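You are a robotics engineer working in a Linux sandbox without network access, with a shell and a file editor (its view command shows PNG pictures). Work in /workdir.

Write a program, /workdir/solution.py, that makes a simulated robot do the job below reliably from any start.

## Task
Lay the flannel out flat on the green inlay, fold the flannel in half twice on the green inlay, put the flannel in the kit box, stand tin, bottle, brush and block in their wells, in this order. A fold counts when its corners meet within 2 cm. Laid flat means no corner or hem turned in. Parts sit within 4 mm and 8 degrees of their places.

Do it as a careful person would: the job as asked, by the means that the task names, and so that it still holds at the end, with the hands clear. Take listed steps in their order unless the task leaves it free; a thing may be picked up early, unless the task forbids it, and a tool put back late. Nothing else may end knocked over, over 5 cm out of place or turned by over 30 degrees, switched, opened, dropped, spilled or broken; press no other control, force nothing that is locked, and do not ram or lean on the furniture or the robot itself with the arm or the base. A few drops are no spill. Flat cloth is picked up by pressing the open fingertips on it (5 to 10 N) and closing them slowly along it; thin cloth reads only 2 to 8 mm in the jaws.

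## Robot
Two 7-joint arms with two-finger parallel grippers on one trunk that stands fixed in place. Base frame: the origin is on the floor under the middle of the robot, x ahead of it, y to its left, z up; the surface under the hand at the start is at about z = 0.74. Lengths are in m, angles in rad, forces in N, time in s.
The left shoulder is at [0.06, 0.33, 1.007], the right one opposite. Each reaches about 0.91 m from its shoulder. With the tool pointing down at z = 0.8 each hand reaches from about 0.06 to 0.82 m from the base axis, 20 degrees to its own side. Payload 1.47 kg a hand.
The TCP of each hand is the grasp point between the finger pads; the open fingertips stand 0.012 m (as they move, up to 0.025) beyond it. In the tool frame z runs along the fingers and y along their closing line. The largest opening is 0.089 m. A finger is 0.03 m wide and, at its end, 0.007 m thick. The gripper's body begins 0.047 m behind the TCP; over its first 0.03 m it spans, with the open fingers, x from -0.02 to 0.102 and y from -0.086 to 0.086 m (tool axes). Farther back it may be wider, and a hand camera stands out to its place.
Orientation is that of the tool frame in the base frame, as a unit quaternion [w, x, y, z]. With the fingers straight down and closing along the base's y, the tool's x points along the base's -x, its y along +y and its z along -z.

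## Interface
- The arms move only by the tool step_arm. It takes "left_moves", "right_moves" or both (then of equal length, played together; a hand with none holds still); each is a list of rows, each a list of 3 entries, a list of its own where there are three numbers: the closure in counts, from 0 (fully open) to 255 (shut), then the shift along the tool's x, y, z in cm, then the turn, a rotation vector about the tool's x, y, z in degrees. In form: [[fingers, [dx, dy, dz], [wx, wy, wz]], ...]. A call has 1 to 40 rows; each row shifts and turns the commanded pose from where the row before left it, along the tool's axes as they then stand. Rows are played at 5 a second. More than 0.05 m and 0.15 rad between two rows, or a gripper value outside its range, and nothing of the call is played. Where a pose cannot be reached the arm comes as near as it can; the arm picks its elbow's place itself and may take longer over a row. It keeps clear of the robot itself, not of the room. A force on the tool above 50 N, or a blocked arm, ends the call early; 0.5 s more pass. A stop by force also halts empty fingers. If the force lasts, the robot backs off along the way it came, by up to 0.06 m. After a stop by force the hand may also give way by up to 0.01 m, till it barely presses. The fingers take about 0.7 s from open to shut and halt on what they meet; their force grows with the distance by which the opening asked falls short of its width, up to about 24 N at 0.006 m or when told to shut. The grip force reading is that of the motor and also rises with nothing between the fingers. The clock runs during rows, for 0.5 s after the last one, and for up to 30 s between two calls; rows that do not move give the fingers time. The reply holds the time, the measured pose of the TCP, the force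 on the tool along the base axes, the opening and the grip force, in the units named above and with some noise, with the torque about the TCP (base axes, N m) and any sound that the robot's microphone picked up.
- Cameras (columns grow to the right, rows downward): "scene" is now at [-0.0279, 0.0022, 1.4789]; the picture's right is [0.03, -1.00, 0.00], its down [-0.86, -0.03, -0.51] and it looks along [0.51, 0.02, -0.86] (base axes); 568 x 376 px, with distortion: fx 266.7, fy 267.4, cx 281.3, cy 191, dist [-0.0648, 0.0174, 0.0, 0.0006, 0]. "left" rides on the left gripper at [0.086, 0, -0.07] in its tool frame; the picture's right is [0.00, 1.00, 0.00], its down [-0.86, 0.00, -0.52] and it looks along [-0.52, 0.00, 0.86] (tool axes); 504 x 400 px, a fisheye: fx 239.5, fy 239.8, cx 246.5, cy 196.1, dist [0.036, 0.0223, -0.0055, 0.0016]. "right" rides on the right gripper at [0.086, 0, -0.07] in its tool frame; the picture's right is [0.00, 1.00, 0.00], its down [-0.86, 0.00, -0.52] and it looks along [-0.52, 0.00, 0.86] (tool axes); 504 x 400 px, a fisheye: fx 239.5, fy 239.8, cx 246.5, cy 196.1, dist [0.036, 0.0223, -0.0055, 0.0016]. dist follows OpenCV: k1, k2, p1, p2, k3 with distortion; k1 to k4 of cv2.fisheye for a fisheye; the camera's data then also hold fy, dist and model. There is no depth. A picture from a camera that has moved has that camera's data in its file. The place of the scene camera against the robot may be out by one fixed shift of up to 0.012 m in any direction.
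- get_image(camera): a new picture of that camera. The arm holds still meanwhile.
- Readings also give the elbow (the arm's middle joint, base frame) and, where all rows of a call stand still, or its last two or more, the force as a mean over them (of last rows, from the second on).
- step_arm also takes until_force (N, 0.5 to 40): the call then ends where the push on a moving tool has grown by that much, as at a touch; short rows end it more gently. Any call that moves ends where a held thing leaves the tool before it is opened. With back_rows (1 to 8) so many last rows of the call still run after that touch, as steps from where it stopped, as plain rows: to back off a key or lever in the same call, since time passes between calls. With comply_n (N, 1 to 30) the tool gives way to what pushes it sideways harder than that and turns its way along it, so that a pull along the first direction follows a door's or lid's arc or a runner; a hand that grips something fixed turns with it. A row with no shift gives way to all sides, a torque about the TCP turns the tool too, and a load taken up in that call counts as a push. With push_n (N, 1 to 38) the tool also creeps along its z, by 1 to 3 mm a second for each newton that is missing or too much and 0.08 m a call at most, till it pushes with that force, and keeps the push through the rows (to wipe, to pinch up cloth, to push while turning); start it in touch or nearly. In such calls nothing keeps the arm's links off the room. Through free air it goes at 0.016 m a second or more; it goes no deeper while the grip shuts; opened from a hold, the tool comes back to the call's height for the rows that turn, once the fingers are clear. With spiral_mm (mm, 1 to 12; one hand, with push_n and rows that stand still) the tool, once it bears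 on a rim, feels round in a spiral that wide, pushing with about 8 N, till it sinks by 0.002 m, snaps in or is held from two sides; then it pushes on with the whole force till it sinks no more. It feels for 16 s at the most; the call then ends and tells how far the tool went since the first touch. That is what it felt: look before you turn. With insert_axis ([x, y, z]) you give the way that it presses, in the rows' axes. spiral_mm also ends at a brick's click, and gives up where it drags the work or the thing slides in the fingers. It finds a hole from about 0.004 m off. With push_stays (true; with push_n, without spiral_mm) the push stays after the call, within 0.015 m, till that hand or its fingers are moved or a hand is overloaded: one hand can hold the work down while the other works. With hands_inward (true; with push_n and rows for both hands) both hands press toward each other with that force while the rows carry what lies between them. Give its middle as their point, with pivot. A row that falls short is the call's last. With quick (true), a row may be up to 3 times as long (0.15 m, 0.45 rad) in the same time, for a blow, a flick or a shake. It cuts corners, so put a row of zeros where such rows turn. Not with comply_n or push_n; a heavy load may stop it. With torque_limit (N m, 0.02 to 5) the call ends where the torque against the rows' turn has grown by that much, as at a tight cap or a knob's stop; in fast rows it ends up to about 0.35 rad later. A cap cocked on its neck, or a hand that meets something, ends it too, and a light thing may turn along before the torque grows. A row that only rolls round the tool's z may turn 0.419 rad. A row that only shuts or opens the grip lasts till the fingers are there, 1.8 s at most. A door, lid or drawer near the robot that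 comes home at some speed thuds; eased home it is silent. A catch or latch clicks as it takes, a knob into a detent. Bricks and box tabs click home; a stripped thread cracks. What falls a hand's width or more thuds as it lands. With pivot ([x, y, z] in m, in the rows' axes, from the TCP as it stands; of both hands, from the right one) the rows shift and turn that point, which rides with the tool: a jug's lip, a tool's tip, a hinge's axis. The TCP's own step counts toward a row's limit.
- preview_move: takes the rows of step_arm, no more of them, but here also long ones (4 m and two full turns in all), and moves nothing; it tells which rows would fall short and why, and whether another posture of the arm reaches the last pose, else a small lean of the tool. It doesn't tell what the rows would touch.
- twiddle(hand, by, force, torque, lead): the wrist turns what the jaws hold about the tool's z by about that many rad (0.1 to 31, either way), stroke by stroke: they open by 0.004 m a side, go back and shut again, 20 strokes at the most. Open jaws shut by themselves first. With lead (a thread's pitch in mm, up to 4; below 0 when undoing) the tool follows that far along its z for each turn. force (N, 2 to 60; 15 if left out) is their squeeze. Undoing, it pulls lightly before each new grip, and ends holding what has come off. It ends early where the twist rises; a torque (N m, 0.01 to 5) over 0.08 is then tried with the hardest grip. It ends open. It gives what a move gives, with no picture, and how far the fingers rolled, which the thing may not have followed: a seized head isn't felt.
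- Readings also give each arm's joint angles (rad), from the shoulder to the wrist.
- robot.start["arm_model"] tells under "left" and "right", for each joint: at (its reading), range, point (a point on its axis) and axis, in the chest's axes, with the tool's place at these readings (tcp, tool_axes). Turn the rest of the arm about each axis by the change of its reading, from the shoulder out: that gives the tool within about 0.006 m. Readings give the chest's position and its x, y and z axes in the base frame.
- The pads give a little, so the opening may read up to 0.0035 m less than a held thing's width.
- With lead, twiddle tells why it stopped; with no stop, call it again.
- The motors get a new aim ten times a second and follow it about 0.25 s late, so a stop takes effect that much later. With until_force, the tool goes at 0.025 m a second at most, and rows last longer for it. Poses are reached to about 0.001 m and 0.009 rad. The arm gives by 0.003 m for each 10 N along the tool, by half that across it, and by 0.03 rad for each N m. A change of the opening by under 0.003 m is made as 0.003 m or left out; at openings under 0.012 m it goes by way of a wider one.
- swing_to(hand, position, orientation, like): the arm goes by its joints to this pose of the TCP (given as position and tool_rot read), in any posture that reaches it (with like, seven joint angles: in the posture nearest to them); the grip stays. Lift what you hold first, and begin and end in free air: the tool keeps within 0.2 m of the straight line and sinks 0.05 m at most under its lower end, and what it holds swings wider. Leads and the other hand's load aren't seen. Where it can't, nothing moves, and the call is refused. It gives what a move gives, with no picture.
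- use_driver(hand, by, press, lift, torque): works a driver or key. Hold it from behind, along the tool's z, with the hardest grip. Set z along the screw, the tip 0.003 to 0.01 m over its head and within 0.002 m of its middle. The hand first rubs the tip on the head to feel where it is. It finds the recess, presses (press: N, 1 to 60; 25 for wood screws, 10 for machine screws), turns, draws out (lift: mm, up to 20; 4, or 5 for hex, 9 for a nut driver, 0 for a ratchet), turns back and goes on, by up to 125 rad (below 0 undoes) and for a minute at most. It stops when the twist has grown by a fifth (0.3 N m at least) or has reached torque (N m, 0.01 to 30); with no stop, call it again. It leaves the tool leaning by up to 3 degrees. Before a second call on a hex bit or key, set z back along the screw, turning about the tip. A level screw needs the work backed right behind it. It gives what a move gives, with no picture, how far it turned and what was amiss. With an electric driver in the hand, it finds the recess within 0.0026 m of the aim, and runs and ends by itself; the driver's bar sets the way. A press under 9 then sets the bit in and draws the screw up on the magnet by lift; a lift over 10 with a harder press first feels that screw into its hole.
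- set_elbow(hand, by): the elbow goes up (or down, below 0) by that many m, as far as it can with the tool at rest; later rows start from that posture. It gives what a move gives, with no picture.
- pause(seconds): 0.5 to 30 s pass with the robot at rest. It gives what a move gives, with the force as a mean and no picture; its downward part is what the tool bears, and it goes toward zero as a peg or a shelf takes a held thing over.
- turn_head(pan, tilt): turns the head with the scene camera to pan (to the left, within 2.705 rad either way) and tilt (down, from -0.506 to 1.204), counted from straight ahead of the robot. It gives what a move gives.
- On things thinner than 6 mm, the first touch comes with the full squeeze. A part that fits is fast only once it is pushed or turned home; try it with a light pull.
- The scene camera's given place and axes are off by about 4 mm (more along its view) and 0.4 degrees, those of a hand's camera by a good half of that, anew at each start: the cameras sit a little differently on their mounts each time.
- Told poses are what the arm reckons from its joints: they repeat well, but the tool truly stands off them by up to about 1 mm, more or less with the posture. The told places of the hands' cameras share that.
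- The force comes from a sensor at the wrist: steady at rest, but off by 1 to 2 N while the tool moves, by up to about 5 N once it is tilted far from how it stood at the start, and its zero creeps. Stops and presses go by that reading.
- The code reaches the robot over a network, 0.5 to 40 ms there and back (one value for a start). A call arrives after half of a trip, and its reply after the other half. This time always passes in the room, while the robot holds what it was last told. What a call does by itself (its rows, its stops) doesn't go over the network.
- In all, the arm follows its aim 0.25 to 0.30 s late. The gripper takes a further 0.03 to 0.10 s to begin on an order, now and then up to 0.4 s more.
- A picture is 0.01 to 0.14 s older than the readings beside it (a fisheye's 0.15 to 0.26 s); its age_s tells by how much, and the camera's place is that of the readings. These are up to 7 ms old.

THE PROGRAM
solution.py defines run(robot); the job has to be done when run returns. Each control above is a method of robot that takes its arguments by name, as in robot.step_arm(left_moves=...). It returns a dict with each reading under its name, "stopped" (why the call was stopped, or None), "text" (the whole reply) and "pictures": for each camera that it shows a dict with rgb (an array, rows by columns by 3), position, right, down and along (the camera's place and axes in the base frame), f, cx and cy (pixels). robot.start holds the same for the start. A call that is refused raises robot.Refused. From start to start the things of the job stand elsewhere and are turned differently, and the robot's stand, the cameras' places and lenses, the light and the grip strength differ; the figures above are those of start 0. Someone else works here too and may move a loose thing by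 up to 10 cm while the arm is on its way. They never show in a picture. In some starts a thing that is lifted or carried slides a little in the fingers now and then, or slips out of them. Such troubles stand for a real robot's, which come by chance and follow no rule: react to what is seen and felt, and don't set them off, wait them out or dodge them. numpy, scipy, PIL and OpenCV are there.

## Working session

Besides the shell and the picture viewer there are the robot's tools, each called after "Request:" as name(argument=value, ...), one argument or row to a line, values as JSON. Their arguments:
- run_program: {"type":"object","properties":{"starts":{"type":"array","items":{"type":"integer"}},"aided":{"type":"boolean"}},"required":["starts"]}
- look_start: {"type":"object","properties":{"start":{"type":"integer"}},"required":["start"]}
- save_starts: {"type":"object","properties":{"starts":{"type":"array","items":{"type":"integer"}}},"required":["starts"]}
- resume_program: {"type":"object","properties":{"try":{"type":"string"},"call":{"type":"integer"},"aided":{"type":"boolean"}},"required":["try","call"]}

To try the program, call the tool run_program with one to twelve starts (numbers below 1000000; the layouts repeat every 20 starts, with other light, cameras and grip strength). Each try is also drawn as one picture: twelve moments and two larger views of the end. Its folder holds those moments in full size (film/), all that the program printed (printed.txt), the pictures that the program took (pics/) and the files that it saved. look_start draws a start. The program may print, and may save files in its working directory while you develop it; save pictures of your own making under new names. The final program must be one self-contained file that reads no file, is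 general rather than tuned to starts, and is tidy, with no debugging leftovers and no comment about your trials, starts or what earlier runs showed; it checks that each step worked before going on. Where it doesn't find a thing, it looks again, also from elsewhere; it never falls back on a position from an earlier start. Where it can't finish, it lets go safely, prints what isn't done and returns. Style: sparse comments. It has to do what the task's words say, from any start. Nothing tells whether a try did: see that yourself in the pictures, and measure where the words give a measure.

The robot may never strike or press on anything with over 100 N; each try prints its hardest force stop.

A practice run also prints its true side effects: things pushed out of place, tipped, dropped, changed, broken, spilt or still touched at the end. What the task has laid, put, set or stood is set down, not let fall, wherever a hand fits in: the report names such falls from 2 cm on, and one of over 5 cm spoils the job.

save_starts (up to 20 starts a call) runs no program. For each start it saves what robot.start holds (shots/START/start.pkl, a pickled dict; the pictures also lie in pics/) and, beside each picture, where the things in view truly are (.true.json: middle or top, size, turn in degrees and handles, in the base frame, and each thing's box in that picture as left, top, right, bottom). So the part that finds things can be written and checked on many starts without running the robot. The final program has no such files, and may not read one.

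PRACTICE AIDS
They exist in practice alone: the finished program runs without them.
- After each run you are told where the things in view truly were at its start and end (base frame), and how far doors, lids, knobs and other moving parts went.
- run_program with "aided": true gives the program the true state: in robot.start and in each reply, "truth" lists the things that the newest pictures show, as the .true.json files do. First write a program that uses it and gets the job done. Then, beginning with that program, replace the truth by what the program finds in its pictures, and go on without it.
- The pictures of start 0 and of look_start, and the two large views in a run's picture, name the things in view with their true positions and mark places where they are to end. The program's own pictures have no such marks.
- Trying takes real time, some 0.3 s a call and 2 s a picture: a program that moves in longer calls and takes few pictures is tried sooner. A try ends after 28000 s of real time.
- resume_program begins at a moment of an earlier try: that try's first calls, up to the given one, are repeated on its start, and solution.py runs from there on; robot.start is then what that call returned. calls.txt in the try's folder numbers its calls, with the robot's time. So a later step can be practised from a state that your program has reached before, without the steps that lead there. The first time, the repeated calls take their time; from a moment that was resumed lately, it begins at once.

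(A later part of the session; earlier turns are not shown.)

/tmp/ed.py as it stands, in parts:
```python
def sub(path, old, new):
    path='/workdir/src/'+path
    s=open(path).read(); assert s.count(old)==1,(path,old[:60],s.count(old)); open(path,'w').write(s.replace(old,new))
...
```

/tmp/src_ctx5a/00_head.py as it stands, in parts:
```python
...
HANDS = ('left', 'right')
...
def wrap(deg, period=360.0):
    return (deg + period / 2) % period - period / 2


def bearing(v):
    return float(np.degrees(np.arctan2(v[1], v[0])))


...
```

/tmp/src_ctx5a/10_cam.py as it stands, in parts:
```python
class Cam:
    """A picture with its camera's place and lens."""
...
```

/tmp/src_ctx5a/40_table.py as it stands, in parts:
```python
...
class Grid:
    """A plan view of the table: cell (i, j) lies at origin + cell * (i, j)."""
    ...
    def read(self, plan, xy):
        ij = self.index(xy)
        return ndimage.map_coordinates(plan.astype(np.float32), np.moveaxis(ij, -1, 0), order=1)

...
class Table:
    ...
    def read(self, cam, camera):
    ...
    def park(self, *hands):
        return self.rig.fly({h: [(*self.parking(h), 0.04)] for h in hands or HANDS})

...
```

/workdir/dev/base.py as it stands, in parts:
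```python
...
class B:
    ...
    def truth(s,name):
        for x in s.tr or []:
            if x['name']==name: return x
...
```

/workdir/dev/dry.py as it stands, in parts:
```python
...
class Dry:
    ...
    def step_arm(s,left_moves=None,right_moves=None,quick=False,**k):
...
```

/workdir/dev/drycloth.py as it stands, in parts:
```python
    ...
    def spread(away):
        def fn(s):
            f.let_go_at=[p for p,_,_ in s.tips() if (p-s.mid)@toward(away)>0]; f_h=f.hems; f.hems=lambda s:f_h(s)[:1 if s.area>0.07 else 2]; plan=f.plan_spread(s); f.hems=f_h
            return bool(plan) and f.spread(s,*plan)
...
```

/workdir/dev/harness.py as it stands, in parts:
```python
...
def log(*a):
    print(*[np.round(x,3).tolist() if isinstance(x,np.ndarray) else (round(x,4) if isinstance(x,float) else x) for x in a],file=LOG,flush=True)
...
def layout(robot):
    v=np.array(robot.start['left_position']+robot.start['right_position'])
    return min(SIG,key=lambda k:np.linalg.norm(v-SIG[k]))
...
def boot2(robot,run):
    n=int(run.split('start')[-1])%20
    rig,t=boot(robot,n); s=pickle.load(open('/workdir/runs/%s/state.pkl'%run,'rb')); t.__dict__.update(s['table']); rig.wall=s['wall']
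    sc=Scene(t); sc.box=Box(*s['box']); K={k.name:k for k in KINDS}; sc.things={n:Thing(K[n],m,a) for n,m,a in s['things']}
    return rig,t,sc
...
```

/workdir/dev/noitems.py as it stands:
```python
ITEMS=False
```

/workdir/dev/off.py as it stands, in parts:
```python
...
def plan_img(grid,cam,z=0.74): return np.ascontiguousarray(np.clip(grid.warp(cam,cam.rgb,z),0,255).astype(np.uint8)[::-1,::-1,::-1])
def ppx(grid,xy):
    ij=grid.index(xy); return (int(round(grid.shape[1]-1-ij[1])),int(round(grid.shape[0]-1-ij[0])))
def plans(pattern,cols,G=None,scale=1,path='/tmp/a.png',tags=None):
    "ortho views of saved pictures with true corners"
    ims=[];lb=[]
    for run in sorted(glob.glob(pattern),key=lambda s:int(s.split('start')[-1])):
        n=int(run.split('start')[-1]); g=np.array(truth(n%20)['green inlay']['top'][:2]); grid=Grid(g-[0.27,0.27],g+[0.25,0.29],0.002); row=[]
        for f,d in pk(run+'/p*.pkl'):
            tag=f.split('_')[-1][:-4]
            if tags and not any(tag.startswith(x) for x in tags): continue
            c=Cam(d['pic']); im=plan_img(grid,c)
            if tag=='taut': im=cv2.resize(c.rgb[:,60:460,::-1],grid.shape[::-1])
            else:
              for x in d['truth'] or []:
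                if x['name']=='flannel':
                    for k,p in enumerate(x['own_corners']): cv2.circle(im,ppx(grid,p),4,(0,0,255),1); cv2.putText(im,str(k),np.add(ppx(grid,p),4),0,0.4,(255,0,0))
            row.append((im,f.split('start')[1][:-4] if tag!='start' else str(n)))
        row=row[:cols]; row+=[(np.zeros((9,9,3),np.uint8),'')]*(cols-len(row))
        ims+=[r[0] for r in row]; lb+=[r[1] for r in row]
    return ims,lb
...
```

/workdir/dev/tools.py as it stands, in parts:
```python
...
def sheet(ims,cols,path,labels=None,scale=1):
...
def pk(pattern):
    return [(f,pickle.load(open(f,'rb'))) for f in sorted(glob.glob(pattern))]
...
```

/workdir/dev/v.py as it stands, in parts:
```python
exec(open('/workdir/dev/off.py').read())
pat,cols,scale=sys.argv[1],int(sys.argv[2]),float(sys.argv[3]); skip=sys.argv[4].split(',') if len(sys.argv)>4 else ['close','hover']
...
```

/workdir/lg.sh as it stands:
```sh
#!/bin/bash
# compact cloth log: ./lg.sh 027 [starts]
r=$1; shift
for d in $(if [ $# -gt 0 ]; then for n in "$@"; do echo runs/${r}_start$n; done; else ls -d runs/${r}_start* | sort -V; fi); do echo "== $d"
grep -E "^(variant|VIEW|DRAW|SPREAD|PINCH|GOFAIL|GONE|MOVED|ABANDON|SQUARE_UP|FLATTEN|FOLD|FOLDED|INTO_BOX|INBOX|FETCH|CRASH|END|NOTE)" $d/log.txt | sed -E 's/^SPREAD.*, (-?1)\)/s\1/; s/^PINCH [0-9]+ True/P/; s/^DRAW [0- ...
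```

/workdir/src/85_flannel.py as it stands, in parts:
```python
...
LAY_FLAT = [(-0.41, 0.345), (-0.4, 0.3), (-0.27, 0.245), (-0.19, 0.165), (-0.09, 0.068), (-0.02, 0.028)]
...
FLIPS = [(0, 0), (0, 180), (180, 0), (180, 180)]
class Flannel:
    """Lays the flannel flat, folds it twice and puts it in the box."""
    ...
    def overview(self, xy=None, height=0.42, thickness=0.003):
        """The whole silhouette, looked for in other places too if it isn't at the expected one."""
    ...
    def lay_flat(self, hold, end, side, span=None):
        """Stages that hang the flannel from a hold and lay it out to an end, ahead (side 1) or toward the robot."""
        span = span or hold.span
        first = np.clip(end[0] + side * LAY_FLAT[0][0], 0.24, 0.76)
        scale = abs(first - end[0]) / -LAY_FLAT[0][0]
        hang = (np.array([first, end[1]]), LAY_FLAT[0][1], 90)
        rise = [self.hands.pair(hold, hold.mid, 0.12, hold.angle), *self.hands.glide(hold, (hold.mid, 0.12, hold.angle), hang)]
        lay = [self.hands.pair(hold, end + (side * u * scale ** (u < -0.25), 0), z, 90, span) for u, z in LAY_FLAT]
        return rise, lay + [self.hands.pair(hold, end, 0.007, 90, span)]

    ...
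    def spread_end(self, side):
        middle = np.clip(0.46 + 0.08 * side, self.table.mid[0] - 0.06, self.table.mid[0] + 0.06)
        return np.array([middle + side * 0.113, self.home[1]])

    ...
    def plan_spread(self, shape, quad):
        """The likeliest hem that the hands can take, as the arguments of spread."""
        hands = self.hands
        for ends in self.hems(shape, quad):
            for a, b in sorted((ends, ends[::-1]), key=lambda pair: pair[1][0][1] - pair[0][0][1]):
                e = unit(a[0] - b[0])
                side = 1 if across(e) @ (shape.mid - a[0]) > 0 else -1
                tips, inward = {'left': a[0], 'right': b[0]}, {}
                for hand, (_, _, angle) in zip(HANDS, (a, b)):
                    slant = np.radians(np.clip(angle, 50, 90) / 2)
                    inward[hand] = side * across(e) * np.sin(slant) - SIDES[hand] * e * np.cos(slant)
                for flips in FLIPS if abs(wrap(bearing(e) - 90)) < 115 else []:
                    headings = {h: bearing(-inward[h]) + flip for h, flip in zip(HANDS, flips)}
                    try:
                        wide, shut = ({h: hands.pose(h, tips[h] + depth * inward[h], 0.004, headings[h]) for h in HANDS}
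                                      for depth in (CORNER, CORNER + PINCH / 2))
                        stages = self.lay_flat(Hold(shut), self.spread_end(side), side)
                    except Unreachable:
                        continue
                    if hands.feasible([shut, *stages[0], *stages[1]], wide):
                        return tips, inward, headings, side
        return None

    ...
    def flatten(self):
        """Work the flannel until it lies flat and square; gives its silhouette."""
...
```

```bash
cd /workdir; sed -i 's/f.hems=lambda s:f_h(s)\[:1 if s.area>0.07 else 2\]; plan=f.plan_spread(s)/f.hems=lambda s,q:f_h(s,q)[:1 if s.area>0.07 else 2]; plan=f.plan_spread(s,Quad(s))/' dev/drycloth.py; nproc; (for n in 0 1 2 3 4 5 6 7 8 9 10 11 12 13 14 15 16 17 18 19; do echo $n; done) | OMP_NUM_THREADS=1 xargs -P 4 -n 5 python3 dev/drycloth.py 2>&1 | sort -n | cut -c1-260
```

```text
2
0 [0.47 0.1 ] -0.02 heap(0,39s) near(23,22s) far(0,22s) L(23,19s) R(23,22s) tri(23,17s) sq(0,11s) sq(0,11s) f1(14,17s) f2(14,19s) box(14,17s) in(0,0s) fetch FALSE(0,0s) short 0 gap 0.021 sw 14 18s
1 [0.48 0.16] 0.0 heap(0,39s) near(32,22s) far(2,22s) L(32,19s) R(32,23s) tri(32,19s) sq(0,11s) sq(0,11s) f1(14,17s) f2(14,16s) box(14,22s) in(0,0s) fetch FALSE(0,0s) short 0 gap 0.008 sw 14 24s
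2 [0.52 0.05] -0.03 heap(8,40s) near(29,20s) far(0,18s) L(26,19s) R(26,23s) tri(29,23s) sq(0,11s) sq(0,7s) f1(16,20s) f2(14,16s) box(14,22s) in(0,0s) fetch FALSE(0,0s) short 0 gap 0.028 sw 11 22s
3 [0.47 0.15] 0.0 heap(0,41s) near(29,22s) far(0,22s) L(29,19s) R(29,23s) tri(29,19s) sq(0,11s) sq(0,11s) f1(14,17s) f2(14,19s) box(24,18s) in(0,0s) fetch FALSE(0,0s) short 0 gap 0.008 sw 14 20s
4 [0.48 0.09] 0.07 heap(0,39s) near(29,22s) far(0,22s) L(29,19s) R(29,20s) tri(32,19s) sq(0,11s) sq(0,11s) f1(14,17s) f2(14,19s) box(14,18s) in(0,0s) fetch FALSE(0,0s) short 0 gap 0.008 sw 13 18s
5 [0.58 0.05] -0.03 heap(14,41s) near(26,19s) far(0,18s) L(26,22s) R(26,23s) tri(29,22s) sq(0,11s) sq(0,7s) f1(28,20s) f2(14,16s) box(23,18s) in(0,0s) fetch FALSE(0,0s) short 0 gap 0.015 sw 12 23s
6 [0.62 0.21] -0.03 heap(0,40s) near(41,22s) far FALSE(0,0s) L FALSE(0,0s) R(41,20s) tri(41,18s) sq(0,11s) sq(0,11s) f1(17,17s) f2(16,15s) box(21,18s) in(0,0s) fetch FALSE(0,0s) short 0 gap 0.036 sw 8 33s
7 [0.47 0.16] 0.02 heap(0,39s) near(32,22s) far(14,22s) L FALSE(0,0s) R(32,23s) tri(32,19s) sq(0,11s) sq(0,11s) f1(14,17s) f2(14,16s) box(14,22s) in(0,0s) fetch FALSE(0,0s) short 0 gap 0.008 sw 15 23s
8 [0.53 0.2 ] -0.02 heap(0,39s) near(41,23s) far(5,22s) L FALSE(0,0s) R(41,23s) tri(41,19s) sq(0,11s) sq(0,11s) f1(14,17s) f2(14,16s) box(21,17s) in(0,0s) fetch FALSE(0,0s) short 0 gap 0.008 sw 12 28s
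9 [0.51 0.2 ] 0.01 heap(0,39s) near(41,22s) far(8,22s) L FALSE(0,0s) R(41,23s) tri(44,19s) sq(0,11s) sq(0,11s) f1(14,17s) f2(14,16s) box(21,17s) in(0,0s) fetch FALSE(0,0s) short 0 gap 0.008 sw 12 13s
10 [0.53 0.15] 0.04 heap(0,39s) near(41,23s) far(5,22s) L FALSE(0,0s) R(41,23s) tri(44,19s) sq(0,11s) sq(0,11s) f1(14,17s) f2(14,16s) box(14,19s) in(0,0s) fetch FALSE(0,0s) short 0 gap 0.008 sw 12 29s
11 [0.46 0.14] 0.02 heap(0,40s) near(26,22s) far(0,22s) L(26,19s) R(26,23s) tri(29,19s) sq(0,11s) sq(0,11s) f1(14,17s) f2(14,19s) box(14,17s) in(0,0s) fetch FALSE(0,0s) short 0 gap 0.008 sw 13 16s
12 [0.47 0.15] 0.07 heap(0,39s) near(35,22s) far(5,22s) L FALSE(0,0s) R(35,23s) tri(35,19s) sq(0,11s) sq(0,11s) f1(14,17s) f2(14,16s) GOFAIL ABANDON box(14,22s) in(0,0s) fetch FALSE(0,0s) short 0 gap 0.008 sw 12 23s
13 [0.48 0.21] -0.01 heap(0,39s) near(35,22s) far(5,22s) L FALSE(0,0s) R(35,23s) tri(35,19s) sq(0,11s) sq(0,11s) f1(14,17s) f2(14,16s) box(21,17s) in(0,0s) fetch FALSE(0,0s) short 0 gap 0.008 sw 11 22s
14 [0.53 0.19] 0.04 heap(0,39s) near FALSE(0,0s) far(11,22s) L FALSE(0,0s) R FALSE(0,0s) tri FALSE(0,0s) sq(0,11s) sq(0,11s) f1(14,17s) f2(14,16s) box(21,17s) in(0,0s) fetch FALSE(0,0s) short 0 gap 0.011 sw 6 17s
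15 [0.52 0.09] 0.01 heap(0,41s) near(32,22s) far(0,22s) L(32,20s) R(32,20s) tri(35,18s) sq(0,11s) sq(0,11s) f1(14,17s) f2(14,19s) box(29,18s) in(0,0s) fetch FALSE(0,0s) short 0 gap 0.016 sw 12 26s
16 [0.57 0.15] -0.03 heap(0,39s) near(35,22s) far(0,22s) L(35,19s) R(35,23s) tri(35,18s) sq(0,11s) sq(0,11s) f1(14,17s) f2(14,19s) box(35,19s) in(0,0s) fetch FALSE(0,0s) short 0 gap 0.011 sw 13 28s
17 [0.47 0.15] 0.03 heap(0,39s) near(32,22s) far(11,22s) L FALSE(0,0s) R(32,23s) tri(32,19s) sq(0,11s) sq(0,11s) f1(14,17s) f2(14,16s) box(14,22s) in(0,0s) fetch FALSE(0,0s) short 0 gap 0.008 sw 14 22s
18 [0.47 0.14] -0.01 heap(0,39s) near(26,22s) far(0,22s) L(26,19s) R(26,23s) tri(26,19s) sq(0,11s) sq(0,11s) f1(14,17s) f2(14,19s) box(21,18s) in(0,0s) fetch FALSE(0,0s) short 0 gap 0.008 sw 12 21s
19 [0.51 0.15] 0.02 heap(0,39s) near(38,22s) far(2,22s) L FALSE(0,0s) R(38,23s) tri(38,19s) sq(0,11s) sq(0,11s) f1(14,17s) f2(14,15s) box(14,22s) in(0,0s) fetch FALSE(0,0s) short 0 gap 0.008 sw 12 18s
```

```bash
cd /workdir; cat > /tmp/e.py <<'E'
exec(open('/tmp/ed.py').read())
F='85_flannel.py'
sub(F,"""        first = np.clip(end[0] + side * LAY_FLAT[0][0], 0.24, 0.76)
""","""        shoulder = self.rig.chain['right'].point[0]
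        farthest = shoulder[0] + np.sqrt(0.79 ** 2 - (end[1] - 0.115 - shoulder[1]) ** 2)
        first = np.clip(end[0] + side * LAY_FLAT[0][0], 0.24, farthest)
""")
sub(F,"""self.table.mid[0] - 0.06, self.table.mid[0] + 0.06)""","""self.table.mid[0] - 0.07, self.table.mid[0] + 0.06)""")
sub(F,"""                for flips in FLIPS if abs(wrap(bearing(e) - 90)) < 115 else []:
                    headings = {h: bearing(-inward[h]) + flip for h, flip in zip(HANDS, flips)}
""","""                for skew, flips in itertools.product((0, 20, -20), FLIPS) if abs(wrap(bearing(e) - 90)) < 115 else []:
                    headings = {h: bearing(-inward[h]) + flip + skew * (h == 'right') for h, flip in zip(HANDS, flips)}
""")
E
python3 /tmp/e.py
cat > dev/x4.py <<'E'
def run(robot):
    global ROUNDS
    L=layout(robot); rig,t,sc=boot2(robot,'022_start%d'%L); f=Flannel(sc)
    ROUNDS=4
    t.park(); f.is_flat=lambda *a:False
    try: f.flatten()
    except Trouble: pass
    f.overview()
E
./mk.sh dev/h2.py dev/h3.py dev/noitems.py dev/x4.py; python3 dev/drycloth.py 6 14 | cut -c1-260
```

```text
6 [0.62 0.21] -0.03 heap(0,40s) near(38,22s) far(14,19s) L FALSE(0,0s) R(38,20s) tri(38,17s) sq(0,11s) sq(0,11s) f1(17,17s) f2(16,15s) box(21,18s) in(0,0s) fetch FALSE(0,0s) short 0 gap 0.035 sw 8 19s
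14 [0.53 0.19] 0.04 heap(0,39s) near(38,22s) far(11,22s) L FALSE(0,0s) R(38,23s) tri(38,19s) sq(0,11s) sq(0,11s) f1(14,17s) f2(14,16s) box(21,17s) in(0,0s) fetch FALSE(0,0s) short 0 gap 0.008 sw 10 18s
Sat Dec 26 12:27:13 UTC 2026
```

Request:
run_program(
  starts=[0,1,2,3,4,5,6,7,8,9],
  aided=true,
)

```text
start 0: the program ran to its end; ended at 177 s after 92 calls; force stops 0; side effects: none; picture: runs/034_start0/film.png
truly, at the start (base frame, m): flannel middle [0.469, 0.105, 0.756], its own corners [[0.581, 0.131, 0.741], [0.478, 0.104, 0.74], [0.302, 0.063, 0.741], [0.522, 0.137, 0.749]], 26% lying open; green inlay top [0.47, 0.1, 0.74], turned -90.0 degrees; kit box top [0.343, -0.265, 0.746], turned -109.0 degrees; kit box middle [0.374, -0.276, 0.755], turned -109.0 degrees; polish tin middle [0.623, -0.325, 0.763], turned 105.0 degrees; cleaner bottle middle [0.623, -0.41, 0.751], turned -173.0 degrees; round brush middle [0.633, -0.209, 0.773], turned 112.0 degrees; buffing block middle [0.606, -0.16, 0.776], turned -126.0 degrees; small goods board middle [0.614, -0.243, 0.743], turned -82.0 degrees
truly, at the end (base frame, m): flannel middle [0.399, 0.083, 0.744], its own corners [[0.255, -0.067, 0.754], [0.522, -0.036, 0.747], [0.554, 0.235, 0.742], [0.249, 0.223, 0.758]], 84% lying open; green inlay top [0.47, 0.1, 0.74], turned -90.0 degrees; kit box top [0.343, -0.265, 0.746], turned -109.0 degrees; kit box middle [0.374, -0.276, 0.755], turned -109.0 degrees; polish tin middle [0.623, -0.325, 0.763], turned 105.0 degrees; cleaner bottle middle [0.623, -0.41, 0.751], turned -173.0 degrees; round brush middle [0.633, -0.209, 0.773], turned 112.0 degrees; buffing block middle [0.606, -0.16, 0.776], turned -126.0 degrees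; small goods board middle [0.614, -0.243, 0.743], turned -82.0 degrees

start 1: the program ran to its end; ended at 144 s after 75 calls; force stops 0; side effects: none; picture: runs/034_start1/film.png
truly, at the start (base frame, m): flannel middle [0.405, 0.153, 0.754], its own corners [[0.519, 0.179, 0.741], [0.415, 0.157, 0.741], [0.26, 0.087, 0.741], [0.404, 0.235, 0.741]], 26% lying open; green inlay top [0.47, 0.15, 0.74], turned -90.0 degrees; kit box top [0.419, -0.174, 0.746], turned 92.0 degrees; kit box middle [0.386, -0.175, 0.755], turned 92.0 degrees; polish tin middle [0.634, -0.228, 0.763], turned 42.0 degrees; cleaner bottle middle [0.584, -0.308, 0.782], turned 58.0 degrees; round brush middle [0.615, -0.119, 0.773], turned -27.0 degrees; buffing block middle [0.632, -0.071, 0.776], turned 8.0 degrees; small goods board middle [0.606, -0.189, 0.743], turned -88.0 degrees
truly, at the end (base frame, m): flannel middle [0.527, 0.163, 0.743], its own corners [[0.38, 0.327, 0.747], [0.4, 0.038, 0.74], [0.671, 0.015, 0.752], [0.682, 0.303, 0.753]], 88% lying open; green inlay top [0.47, 0.15, 0.74], turned -90.0 degrees; kit box top [0.419, -0.174, 0.746], turned 92.0 degrees; kit box middle [0.386, -0.175, 0.755], turned 92.0 degrees; polish tin middle [0.634, -0.228, 0.763], turned 42.0 degrees; cleaner bottle middle [0.584, -0.308, 0.782], turned 58.0 degrees; round brush middle [0.615, -0.119, 0.773], turned -27.0 degrees; buffing block middle [0.632, -0.071, 0.776], turned 8.0 degrees; small goods board middle [0.606, -0.189, 0.743], turned -88.0 degrees

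start 2: the program ran to its end; ended at 161 s after 76 calls; force stops 0; side effects: none; picture: runs/034_start2/film.png
truly, at the start (base frame, m): flannel middle [0.479, -0.01, 0.754], its own corners [[0.618, -0.016, 0.742], [0.493, -0.021, 0.741], [0.353, -0.102, 0.741], [0.458, 0.07, 0.741]], 28% lying open; green inlay top [0.52, 0.05, 0.74], turned -90.0 degrees; kit box top [0.391, -0.314, 0.746], turned -89.0 degrees; kit box middle [0.424, -0.314, 0.755], turned -89.0 degrees; polish tin middle [0.621, -0.355, 0.763], turned -112.0 degrees; cleaner bottle middle [0.616, -0.471, 0.751], turned -3.0 degrees; round brush middle [0.646, -0.253, 0.773], turned -109.0 degrees; buffing block middle [0.586, -0.203, 0.767], turned 92.0 degrees; small goods board middle [0.64, -0.31, 0.743], turned -90.0 degrees
truly, at the end (base frame, m): flannel middle [0.543, 0.025, 0.746], its own corners [[0.391, 0.17, 0.746], [0.69, 0.168, 0.748], [0.692, -0.125, 0.752], [0.446, -0.102, 0.741]], 74% lying open; green inlay top [0.52, 0.05, 0.74], turned -90.0 degrees; kit box top [0.391, -0.314, 0.746], turned -89.0 degrees; kit box middle [0.424, -0.314, 0.755], turned -89.0 degrees; polish tin middle [0.621, -0.355, 0.763], turned -112.0 degrees; cleaner bottle middle [0.616, -0.471, 0.751], turned -3.0 degrees; round brush middle [0.646, -0.253, 0.773], turned -109.0 degrees; buffing block middle [0.586, -0.203, 0.767], turned 92.0 degrees; small goods board middle [0.64, -0.31, 0.743], turned -90.0 degrees

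start 3: the program ran to its end; ended at 180 s after 88 calls; force stops 0; side effects: none; picture: runs/034_start3/film.png
truly, at the start (base frame, m): flannel middle [0.432, 0.085, 0.758], its own corners [[0.535, 0.14, 0.748], [0.467, 0.081, 0.74], [0.329, -0.033, 0.741], [0.382, 0.193, 0.741]], 28% lying open; green inlay top [0.47, 0.15, 0.74], turned -90.0 degrees; kit box top [0.366, -0.334, 0.746], turned -25.0 degrees; kit box middle [0.38, -0.304, 0.755], turned -25.0 degrees; polish tin middle [0.608, -0.277, 0.763], turned -91.0 degrees; cleaner bottle middle [0.577, -0.347, 0.782], turned 173.0 degrees; round brush middle [0.608, -0.205, 0.773], turned -91.0 degrees; buffing block middle [0.597, -0.08, 0.77], turned -178.0 degrees; small goods board middle [0.608, -0.241, 0.743], turned -91.0 degrees
truly, at the end (base frame, m): flannel middle [0.373, 0.144, 0.744], its own corners [[0.207, 0.012, 0.742], [0.253, 0.304, 0.758], [0.546, 0.282, 0.748], [0.444, 0.028, 0.743]], 87% lying open; green inlay top [0.47, 0.15, 0.74], turned -90.0 degrees; kit box top [0.366, -0.334, 0.746], turned -25.0 degrees; kit box middle [0.38, -0.304, 0.755], turned -25.0 degrees; polish tin middle [0.608, -0.277, 0.763], turned -91.0 degrees; cleaner bottle middle [0.577, -0.347, 0.782], turned 173.0 degrees; round brush middle [0.608, -0.205, 0.773], turned -91.0 degrees; buffing block middle [0.597, -0.08, 0.77], turned -178.0 degrees; small goods board middle [0.608, -0.241, 0.743], turned -91.0 degrees

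start 4: the program ran to its end; ended at 206 s after 94 calls; force stops 0; side effects: none; picture: runs/034_start4/film.png
truly, at the start (base frame, m): flannel middle [0.395, 0.075, 0.756], its own corners [[0.509, 0.09, 0.752], [0.406, 0.073, 0.74], [0.253, 0.061, 0.741], [0.433, 0.121, 0.747]], 27% lying open; green inlay top [0.47, 0.1, 0.74], turned -90.0 degrees; kit box top [0.363, -0.247, 0.746], turned 176.0 degrees; kit box middle [0.361, -0.28, 0.755], turned 176.0 degrees; polish tin middle [0.542, -0.3, 0.76], turned -94.0 degrees; cleaner bottle middle [0.544, -0.203, 0.776], turned 0.0 degrees; round brush middle [0.667, -0.386, 0.757], turned -93.0 degrees; buffing block middle [0.65, -0.088, 0.752], turned 164.0 degrees; small goods board middle [0.59, -0.26, 0.743], turned -90.0 degrees
truly, at the end (base frame, m): flannel middle [0.529, 0.154, 0.744], its own corners [[0.388, 0.004, 0.754], [0.385, 0.309, 0.744], [0.676, 0.306, 0.748], [0.684, 0.006, 0.741]], 89% lying open; green inlay top [0.47, 0.1, 0.74], turned -90.0 degrees; kit box top [0.363, -0.247, 0.746], turned 176.0 degrees; kit box middle [0.361, -0.28, 0.755], turned 176.0 degrees; polish tin middle [0.542, -0.3, 0.76], turned -94.0 degrees; cleaner bottle middle [0.544, -0.203, 0.776], turned 0.0 degrees; round brush middle [0.667, -0.386, 0.757], turned -93.0 degrees; buffing block middle [0.65, -0.088, 0.752], turned 164.0 degrees; small goods board middle [0.59, -0.26, 0.743], turned -90.0 degrees

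start 5: the program ran to its end; ended at 268 s after 114 calls; force stops 0; side effects: none; picture: runs/034_start5/film.png
truly, at the start (base frame, m): flannel middle [0.578, -0.015, 0.757], its own corners [[0.679, 0.05, 0.741], [0.576, 0.007, 0.741], [0.438, -0.137, 0.741], [0.609, 0.041, 0.742]], 30% lying open; green inlay top [0.57, 0.05, 0.74], turned -90.0 degrees; kit box top [0.436, -0.372, 0.746], turned -89.0 degrees; kit box middle [0.469, -0.371, 0.755], turned -89.0 degrees; polish tin middle [0.704, -0.337, 0.763], turned 31.0 degrees; cleaner bottle middle [0.629, -0.424, 0.766], turned 43.0 degrees; round brush middle [0.716, -0.267, 0.773], turned 93.0 degrees; buffing block middle [0.612, -0.218, 0.752], turned -102.0 degrees; small goods board middle [0.696, -0.318, 0.743], turned -93.0 degrees
truly, at the end (base frame, m): flannel middle [0.559, -0.005, 0.746], its own corners [[0.601, 0.213, 0.765], [0.428, 0.028, 0.767], [0.545, -0.211, 0.745], [0.574, -0.079, 0.767]], 43% lying open; green inlay top [0.57, 0.05, 0.74], turned -90.0 degrees; kit box top [0.436, -0.372, 0.746], turned -89.0 degrees; kit box middle [0.469, -0.371, 0.755], turned -89.0 degrees; polish tin middle [0.704, -0.337, 0.763], turned 31.0 degrees; cleaner bottle middle [0.629, -0.424, 0.766], turned 43.0 degrees; round brush middle [0.716, -0.267, 0.773], turned 93.0 degrees; buffing block middle [0.612, -0.218, 0.752], turned -102.0 degrees; small goods board middle [0.696, -0.318, 0.743], turned -93.0 degrees

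start 6: the program ran to its end; ended at 184 s after 80 calls; force stops 0; side effects: none; picture: runs/034_start6/film.png
truly, at the start (base frame, m): flannel middle [0.563, 0.195, 0.757], its own corners [[0.664, 0.249, 0.741], [0.554, 0.23, 0.741], [0.406, 0.108, 0.741], [0.604, 0.249, 0.762]], 29% lying open; green inlay top [0.62, 0.2, 0.74], turned -90.0 degrees; kit box top [0.543, -0.209, 0.746], turned 5.0 degrees; kit box middle [0.54, -0.176, 0.755], turned 5.0 degrees; polish tin middle [0.721, -0.193, 0.763], turned -84.0 degrees; cleaner bottle middle [0.751, -0.273, 0.782], turned -163.0 degrees; round brush middle [0.74, -0.13, 0.773], turned 84.0 degrees; buffing block middle [0.731, -0.077, 0.776], turned -7.0 degrees; small goods board middle [0.717, -0.158, 0.743], turned -84.0 degrees
truly, at the end (base frame, m): flannel middle [0.612, 0.196, 0.748], its own corners [[0.547, 0.09, 0.741], [0.68, 0.041, 0.741], [0.704, 0.336, 0.754], [0.565, 0.326, 0.753]], 54% lying open; green inlay top [0.62, 0.2, 0.74], turned -90.0 degrees; kit box top [0.543, -0.209, 0.746], turned 5.0 degrees; kit box middle [0.54, -0.176, 0.755], turned 5.0 degrees; polish tin middle [0.721, -0.193, 0.763], turned -84.0 degrees; cleaner bottle middle [0.751, -0.273, 0.782], turned -163.0 degrees; round brush middle [0.74, -0.13, 0.773], turned 84.0 degrees; buffing block middle [0.731, -0.077, 0.776], turned -7.0 degrees; small goods board middle [0.717, -0.158, 0.743], turned -84.0 degrees

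start 7: the program ran to its end; ended at 158 s after 80 calls; force stops 0; side effects: none; picture: runs/034_start7/film.png
truly, at the start (base frame, m): flannel middle [0.433, 0.14, 0.756], its own corners [[0.543, 0.164, 0.741], [0.435, 0.138, 0.741], [0.283, 0.102, 0.741], [0.439, 0.207, 0.741]], 25% lying open; green inlay top [0.47, 0.15, 0.74], turned -90.0 degrees; kit box top [0.402, -0.146, 0.746], turned 175.0 degrees; kit box middle [0.4, -0.179, 0.755], turned 175.0 degrees; polish tin middle [0.594, -0.255, 0.763], turned -42.0 degrees; cleaner bottle middle [0.598, -0.379, 0.751], turned -172.0 degrees; round brush middle [0.594, -0.171, 0.773], turned -83.0 degrees; buffing block middle [0.576, -0.051, 0.752], turned 109.0 degrees; small goods board middle [0.598, -0.207, 0.743], turned -83.0 degrees
truly, at the end (base frame, m): flannel middle [0.532, 0.207, 0.743], its own corners [[0.373, 0.056, 0.752], [0.39, 0.362, 0.747], [0.686, 0.349, 0.741], [0.674, 0.056, 0.744]], 89% lying open; green inlay top [0.47, 0.15, 0.74], turned -90.0 degrees; kit box top [0.402, -0.146, 0.746], turned 175.0 degrees; kit box middle [0.4, -0.179, 0.755], turned 175.0 degrees; polish tin middle [0.594, -0.255, 0.763], turned -42.0 degrees; cleaner bottle middle [0.598, -0.379, 0.751], turned -172.0 degrees; round brush middle [0.594, -0.171, 0.773], turned -83.0 degrees; buffing block middle [0.576, -0.051, 0.752], turned 109.0 degrees; small goods board middle [0.598, -0.207, 0.743], turned -83.0 degrees

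start 8: the program ran to its end; ended at 208 s after 92 calls; force stops 0; side effects: none; picture: runs/034_start8/film.png
truly, at the start (base frame, m): flannel middle [0.505, 0.189, 0.755], its own corners [[0.61, 0.185, 0.741], [0.507, 0.177, 0.741], [0.357, 0.114, 0.741], [0.549, 0.271, 0.741]], 30% lying open; green inlay top [0.52, 0.2, 0.74], turned -90.0 degrees; kit box top [0.423, -0.146, 0.746], turned -177.0 degrees; kit box middle [0.425, -0.179, 0.755], turned -177.0 degrees; polish tin middle [0.626, -0.235, 0.763], turned 130.0 degrees; cleaner bottle middle [0.721, -0.258, 0.751], turned -88.0 degrees; round brush middle [0.633, -0.134, 0.773], turned -20.0 degrees; buffing block middle [0.63, -0.048, 0.776], turned 11.0 degrees; small goods board middle [0.644, -0.16, 0.743], turned -88.0 degrees
truly, at the end (base frame, m): flannel middle [0.532, 0.254, 0.747], its own corners [[0.551, 0.441, 0.743], [0.429, 0.268, 0.741], [0.593, 0.038, 0.741], [0.395, 0.25, 0.741]], 42% lying open; green inlay top [0.52, 0.2, 0.74], turned -90.0 degrees; kit box top [0.423, -0.146, 0.746], turned -177.0 degrees; kit box middle [0.425, -0.179, 0.755], turned -177.0 degrees; polish tin middle [0.626, -0.235, 0.763], turned 130.0 degrees; cleaner bottle middle [0.721, -0.258, 0.751], turned -88.0 degrees; round brush middle [0.633, -0.134, 0.773], turned -20.0 degrees; buffing block middle [0.63, -0.048, 0.776], turned 11.0 degrees; small goods board middle [0.644, -0.16, 0.743], turned -88.0 degrees

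start 9: the program ran to its end; ended at 205 s after 90 calls; force stops 0; side effects: none; picture: runs/034_start9/film.png
truly, at the start (base frame, m): flannel middle [0.455, 0.167, 0.756], its own corners [[0.557, 0.209, 0.741], [0.467, 0.186, 0.741], [0.318, 0.086, 0.741], [0.462, 0.243, 0.741]], 29% lying open; green inlay top [0.52, 0.2, 0.74], turned -90.0 degrees; kit box top [0.442, -0.126, 0.746], turned -167.0 degrees; kit box middle [0.449, -0.158, 0.755], turned -167.0 degrees; polish tin middle [0.657, -0.292, 0.762], turned 2.0 degrees; cleaner bottle middle [0.714, -0.059, 0.751], turned 91.0 degrees; round brush middle [0.669, -0.108, 0.773], turned -78.0 degrees; buffing block middle [0.64, -0.06, 0.776], turned -90.0 degrees; small goods board middle [0.64, -0.16, 0.743], turned -90.0 degrees
truly, at the end (base frame, m): flannel middle [0.538, 0.187, 0.746], its own corners [[0.413, 0.019, 0.742], [0.522, 0.137, 0.74], [0.586, 0.415, 0.746], [0.527, 0.12, 0.741]], 33% lying open; green inlay top [0.52, 0.2, 0.74], turned -90.0 degrees; kit box top [0.442, -0.126, 0.746], turned -167.0 degrees; kit box middle [0.449, -0.158, 0.755], turned -167.0 degrees; polish tin middle [0.657, -0.292, 0.762], turned 2.0 degrees; cleaner bottle middle [0.714, -0.059, 0.751], turned 91.0 degrees; round brush middle [0.669, -0.108, 0.773], turned -78.0 degrees; buffing block middle [0.64, -0.06, 0.776], turned -90.0 degrees; small goods board middle [0.64, -0.16, 0.743], turned -90.0 degrees
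```

```bash
cd /workdir; ./lg.sh 034 | cut -c1-170; cat > dev/w.py <<'E'
exec(open('/workdir/dev/off.py').read())
# last overview of each round, one row per start
r=sys.argv[1]; cols=int(sys.argv[2]); starts=sys.argv[3].split(','); scale=float(sys.argv[4]) if len(sys.argv)>4 else 0.6; first=int(sys.argv[5]) if len(sys.argv)>5 else 1
ims=[];lb=[]
for n in starts:
    run='runs/%s_start%s'%(r,n); g=np.array(truth(int(n)%20)['green inlay']['top'][:2]); grid=Grid(g-[0.26,0.25],g+[0.23,0.25],0.0013); row=[]
    calls=[int(l.split()[1]) for l in open(run+'/log.txt') if l.startswith('VIEW')]
    for c in calls[first:first+cols]:
        fs=glob.glob(run+'/p%03d_*.pkl'%c)
        if not fs: continue
        d=pickle.load(open(fs[0],'rb')); i=plan_img(grid,Cam(d['pic']))
        for x in d['truth'] or []:
            if x['name']=='flannel':
                for k,p in enumerate(x['own_corners']): cv2.circle(i,ppx(grid,p),4,(0,0,255),1); cv2.putText(i,str(k),np.add(ppx(grid,p),4),0,0.5,(255,0,0))
        row.append((i,'%s/%d'%(n,c)))
    row+=[(np.zeros((9,9,3),np.uint8),'')]*(cols-len(row)); ims+=[x[0] for x in row]; lb+=[x[1] for x in row]
sheet(ims,cols if cols>5 else 2*cols,'/tmp/a.png',lb,scale)
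E
python3 dev/w.py 034 4 0,1,2,3,4,5,6,7,8,9 0.62
```

```text
== runs/034_start0

 6 a.27 [188,250,361,47] [382,197] b80 s22 .26 d [106,181,232,60,287,56]  P [49] D P [2] D P [32] 
 37 a.60 [283,311,121,350] [448,291] b23 s14 .58 d [153,294,283,284,435,153]  s-1 P [2,2] 
 58 a.93 [294,301,289,308] [439,403] b3 s14 .91 d [301,304,303,294,444,405] tuck [0,3,15,7] s1 P [2,2] 
 75 a.95 [298,302,308,302] [434,421] b17 s11 .92 d [275,288,310,304,440,389] tuck [34,5,10,8] s-1 P [16,23] 
 92 a.88 [295,289,298,276] [406,412] b13 s16 .84 d [269,273,306,290,425,376] tuck [33,3,10,22] 
== runs/034_start1

 7 a.28 [235,186,309,30] [324,237] b31 s23 .26 d [106,170,206,128,275,79]  P [2] D P [2] 
 28 a.58 [272,296,98,372] [433,304] b8 s21 .56 d [181,284,244,294,426,114]  s-1 P [71,24] 
 48 a.96 [295,313,316,298] [442,421] b27 s23 .93 d [273,282,312,307,446,381] tuck [41,5,1,9] s1 P [2,2] 
 65 a.92 [319,297,279,297] [418,424] b33 s23 .88 d [290,272,288,303,427,387] tuck [11,9,3,42] s1 ABANDON 69 
 75 a.92 [296,315,298,282] [423,419] b31 s22 .88 d [290,272,288,303,427,387] tuck [10,8,1,40] 
== runs/034_start2

 4 a.28 [303,164,26,376] [388,173] b98 s32 .28 d [125,162,202,182,279,97]  P [2] D P [31] 
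 25 a.75 [270,310,193,323] [423,355] b8 s7 .73 d [302,277,297,152,438,253] tuck [102,14,4,7] s-1 P [2,2] 
 39 a.94 [293,307,299,299] [430,417] b8 s11 .92 d [303,300,308,299,440,415] tuck [6,6,4,9] s1 P [2,2] 
 59 a.79 [276,294,256,285] [417,368] b30 s23 .77 d [289,292,293,211,355,408] tuck [6,24,9,77] s1 P [2,24] 
 76 a.76 [261,297,240,277] [386,374] b14 s22 .74 d [299,293,247,278,421,364] tuck [31,9,8,56] 
== runs/034_start3

 4 a.29 [249,173,35,295] [308,193] b46 s29 .28 d [90,179,232,162,269,141]  P [32] D P [19] D P [73] 
 35 a.66 [271,294,155,325] [404,336] b19 s17 .63 d [278,267,302,84,383,243]  s-1 P [24,27] 
 53 a.81 [273,304,233,306] [402,389] b18 s27 .78 d [270,301,297,201,400,350] tuck [34,3,46,1] s1 P [24,19] 
 70 a.85 [328,303,216,320] [437,380] b21 s15 .81 d [304,308,308,147,414,323] tuck [55,10,9,22] s-1 P [19,24] 
 88 a.90 [298,304,280,307] [438,402] b34 s26 .87 d [296,294,274,238,433,336] tuck [69,8,3,12] 
== runs/034_start4

 9 a.28 [312,124,81,397] [407,171] b127 s27 .27 d [105,153,190,82,258,56]  P [19] D P [15] D P [25] 
 42 a.52 [378,83,271,268] [414,295] b31 s24 .51 d [232,225,306,142,423,92]  SPREAD None P [25] D P [25] 
 63 a.47 [256,304,41,396] [426,298] b8 s22 .46 d [299,260,287,204,431,95]  s-1 P [15,31] 
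 77 a.80 [226,306,305,276] [411,373] b15 s20 .78 d [296,303,313,223,418,382] tuck [15,12,9,20] s1 P [19,19] 
 94 a.92 [292,302,306,284] [409,428] b7 s10 .89 d [305,291,300,296,417,426] tuck [3,14,5,9] 
== runs/034_start5

 7 a.30 [215,249,356,36] [379,216] b65 s22 .3 d [112,199,247,71,305,47]  P [2] D P [2] D P [72] 
 38 a.50 [282,261,64,369] [388,294] b25 s19 .49 d [248,206,147,243,365,79]  SPREAD None P [24] D P [24] D P [24] 
 70 a.33 [173,283,178,340] [454,200] b31 s21 .32 d [152,252,216,198,393,117]  P [48] D P [28] 
 90 a.38 [15,405,291,243] [420,233] b20 s23 .37 d [218,242,209,229,414,39]  P [2] D P [28] 
 114 a.44 [243,291,104,317] [415,243] b14 s15 .43 d [253,267,137,293,428,181]  
== runs/034_start6

 6 a.30 [201,236,327,48] [348,215] b51 s18 .29 d [112,192,244,64,294,57]  P [47] D P [23] D P [23] 
 38 a.65 [250,314,151,322] [400,343] b8 s20 .63 d [151,263,239,312,409,186]  s-1 P [2,2] 
 52 a.76 [287,266,296,241] [391,381] b28 s20 .72 d [207,272,194,299,363,334] tuck [71,45,9,5] s-1 P [2,23] 
 66 a.73 [299,283,281,218] [417,341] b20 s20 .7 d [247,286,196,307,361,377] tuck [45,28,10,7] s1 P [9,23] 
 80 a.57 [298,217,182,246] [314,341] b31 s24 .54 d [142,296,139,237,292,308]  
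== runs/034_start7

 6 a.26 [217,187,300,44] [326,216] b33 s14 .25 d [111,156,188,113,267,69]  P [19] D P [23] 
 27 a.50 [164,275,319,283] [438,221] b13 s17 .49 d [277,303,280,266,437,28]  s-1 P [3,19] 
 47 a.75 [256,321,275,229] [385,374] b16 s20 .74 d [301,289,210,302,407,368] tuck [17,30,39,6] s-1 P [19,19] 
 63 a.87 [290,309,296,265] [420,399] b10 s7 .84 d [271,292,301,307,426,402] tuck [1,9,2,17] s1 P [23,19] 
 80 a.92 [294,285,297,311] [426,414] b6 s8 .89 d [307,296,293,301,429,417] tuck [9,5,5,1] 
== runs/034_start8

 6 a.31 [226,287,366,15] [356,224] b75 s27 .3 d [103,163,248,105,263,103]  P [2] D P [24] 
 30 a.36 [408,58,163,365] [457,162] b28 s15 .36 d [157,283,289,143,432,49]  P [2] D P [36] 
 50 a.38 [403,136,197,421] [539,142] b81 s13 .37 d [161,295,291,159,448,31]  SPREAD None P [2] D P [16] D P [24] 
 81 a.46 [374,30,265,298] [397,264] b9 s11 .44 d [217,286,304,253,408,44]  s-1 P [16,32] GOFAIL 87 [16,32] ABANDON 89 
 92 a.43 [361,44,257,277] [395,255] b5 s11 .42 d [212,282,290,247,405,38]  
== runs/034_start9

 6 a.32 [252,222,312,22] [323,258] b38 s28 .29 d [93,179,213,101,269,57]  P [36] D P [2] D P [29] 
 37 a.48 [373,36,295,293] [405,286] b25 s17 .47 d [269,275,280,257,411,13]  SPREAD None P [32] D P [2] 
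 58 a.39 [348,42,240,282] [388,225] b3 s20 .38 d [229,295,293,207,414,24]  s-1 P [2,32] GOFAIL 65 [2,32] GOFAIL 65 [2,32] ABANDON 66 
 69 a.36 [149,224,239,239] [369,182] b9 s28 .36 d [233,268,261,213,411,27]  P [2] D P [36] 
 90 a.35 [58,397,201,338] [454,292] b24 s13 .33 d [161,285,301,152,432,18]  
```

View /tmp/a.png

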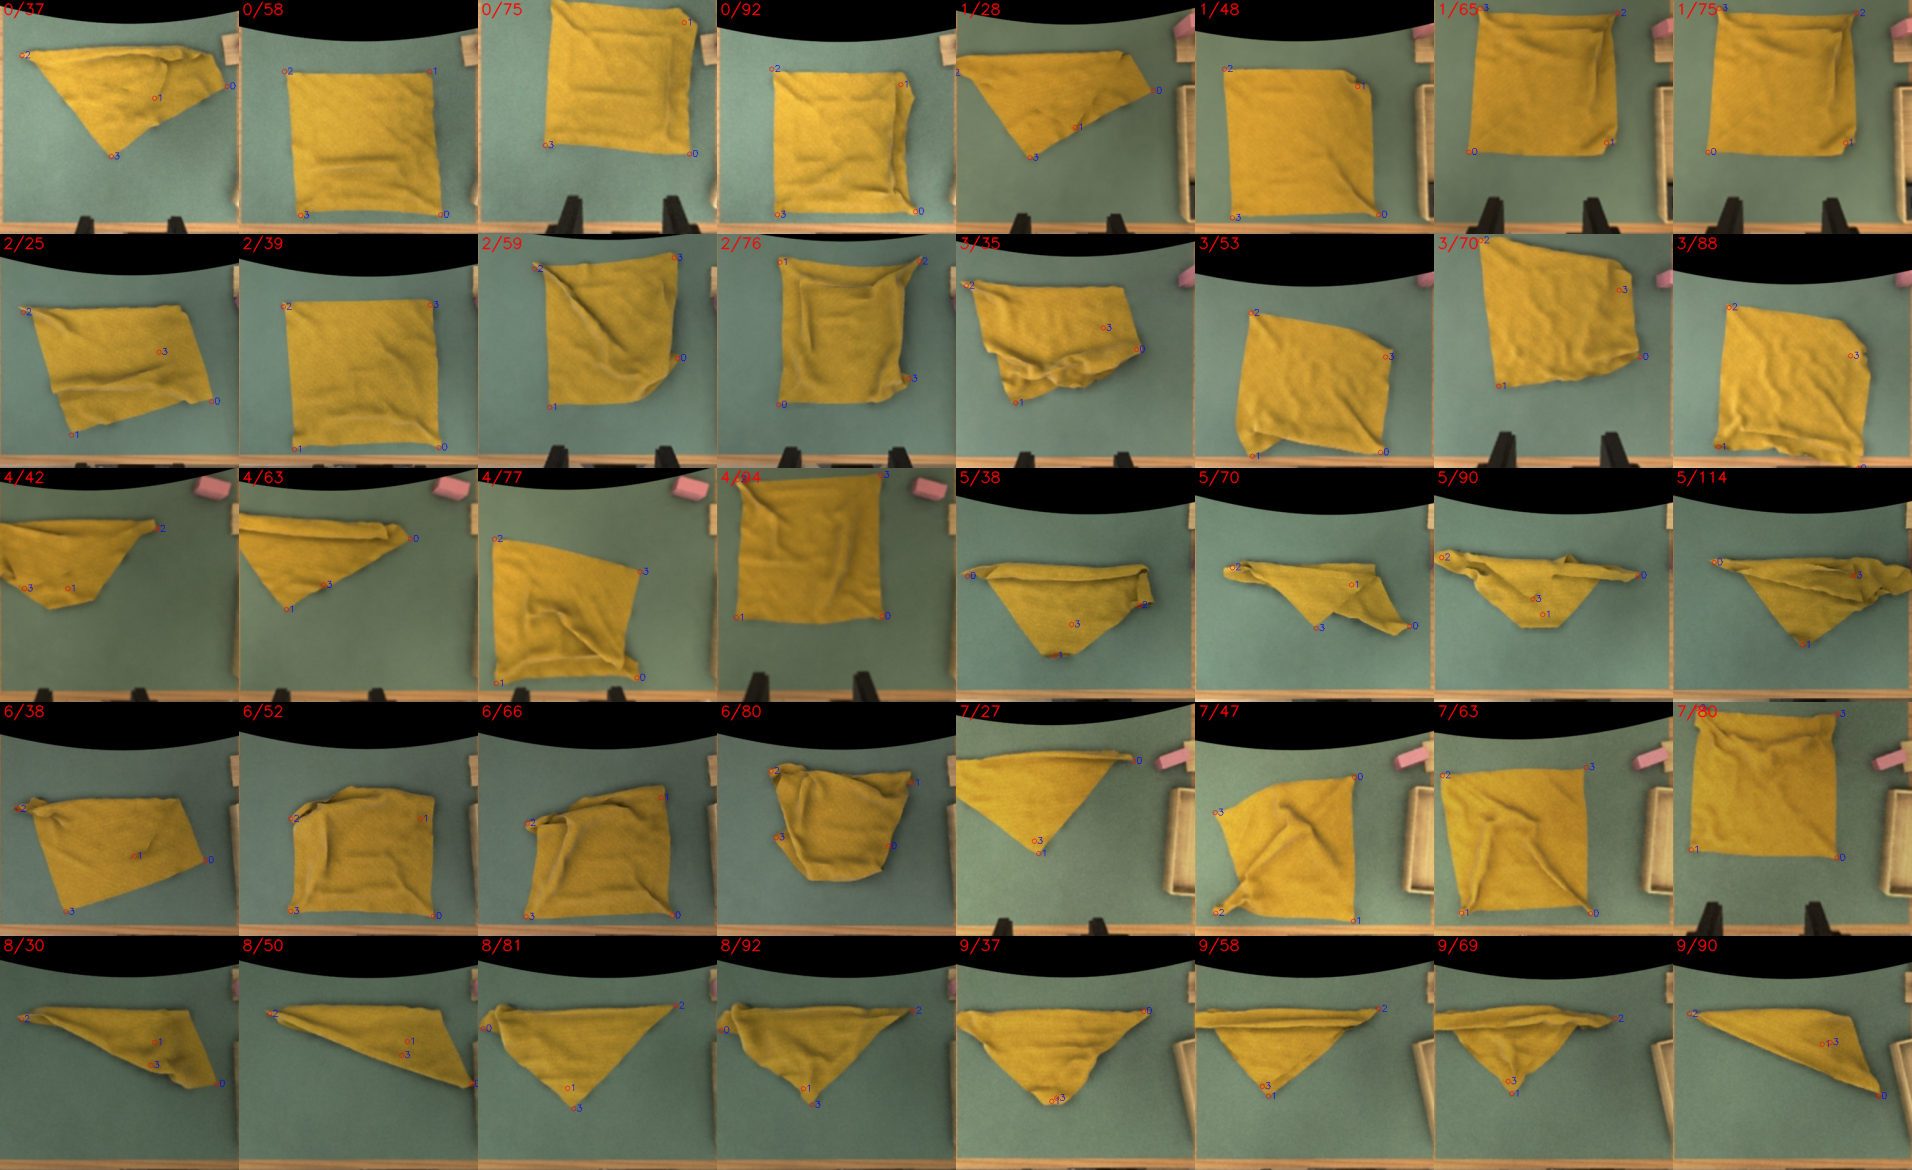

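```bash
cd /workdir
cat > dev/c.py <<'E'
exec(open('/workdir/dev/off.py').read())
# heap, cones and result of the first round
r=sys.argv[1]; starts=sys.argv[2].split(','); ims=[];lb=[]; cols=4
for n in starts:
    run='runs/%s_start%s'%(r,n); g=np.array(truth(int(n)%20)['green inlay']['top'][:2]); grid=Grid(g-[0.26,0.25],g+[0.23,0.29],0.0014); row=[]
    calls=[int(l.split()[1]) for l in open(run+'/log.txt') if l.startswith('VIEW')]
    for f,d in pk(run+'/p*.pkl'):
        c=int(f.split('/')[-1][1:4])
        if c>calls[1] or not(c in calls or 'cone' in f): continue
        i=plan_img(grid,Cam(d['pic']))
        for x in d['truth'] or []:
            if x['name']=='flannel':
                for k,p in enumerate(x['own_corners']): cv2.circle(i,ppx(grid,p),4,(0,0,255),1); cv2.putText(i,str(k),np.add(ppx(grid,p),4),0,0.5,(255,0,0))
        # the next pinch
        import re
        for l in open(run+'/log.txt'):
            m=re.match(r'# (\d+) step_arm.*([lr]) \[([-.\d]+), ([-.\d]+), ([.\d]+)\]',l)
            if m and int(m[1])>c and float(m[5])<0.775 and c<calls[1]: cv2.drawMarker(i,ppx(grid,np.array([float(m[3]),float(m[4])])),(255,255,255),0,12,2); break
        row.append((i,'%s/%d'%(n,c)))
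    row+=[(np.zeros((9,9,3),np.uint8),'')]*(cols-len(row)); ims+=[x[0] for x in row]; lb+=[x[1] for x in row]
sheet(ims,2*cols,'/tmp/a.png',lb,0.63)
E
python3 dev/c.py 034 0,1,2,3,4,5,6,7,8,9
```

```text
(no output)
```

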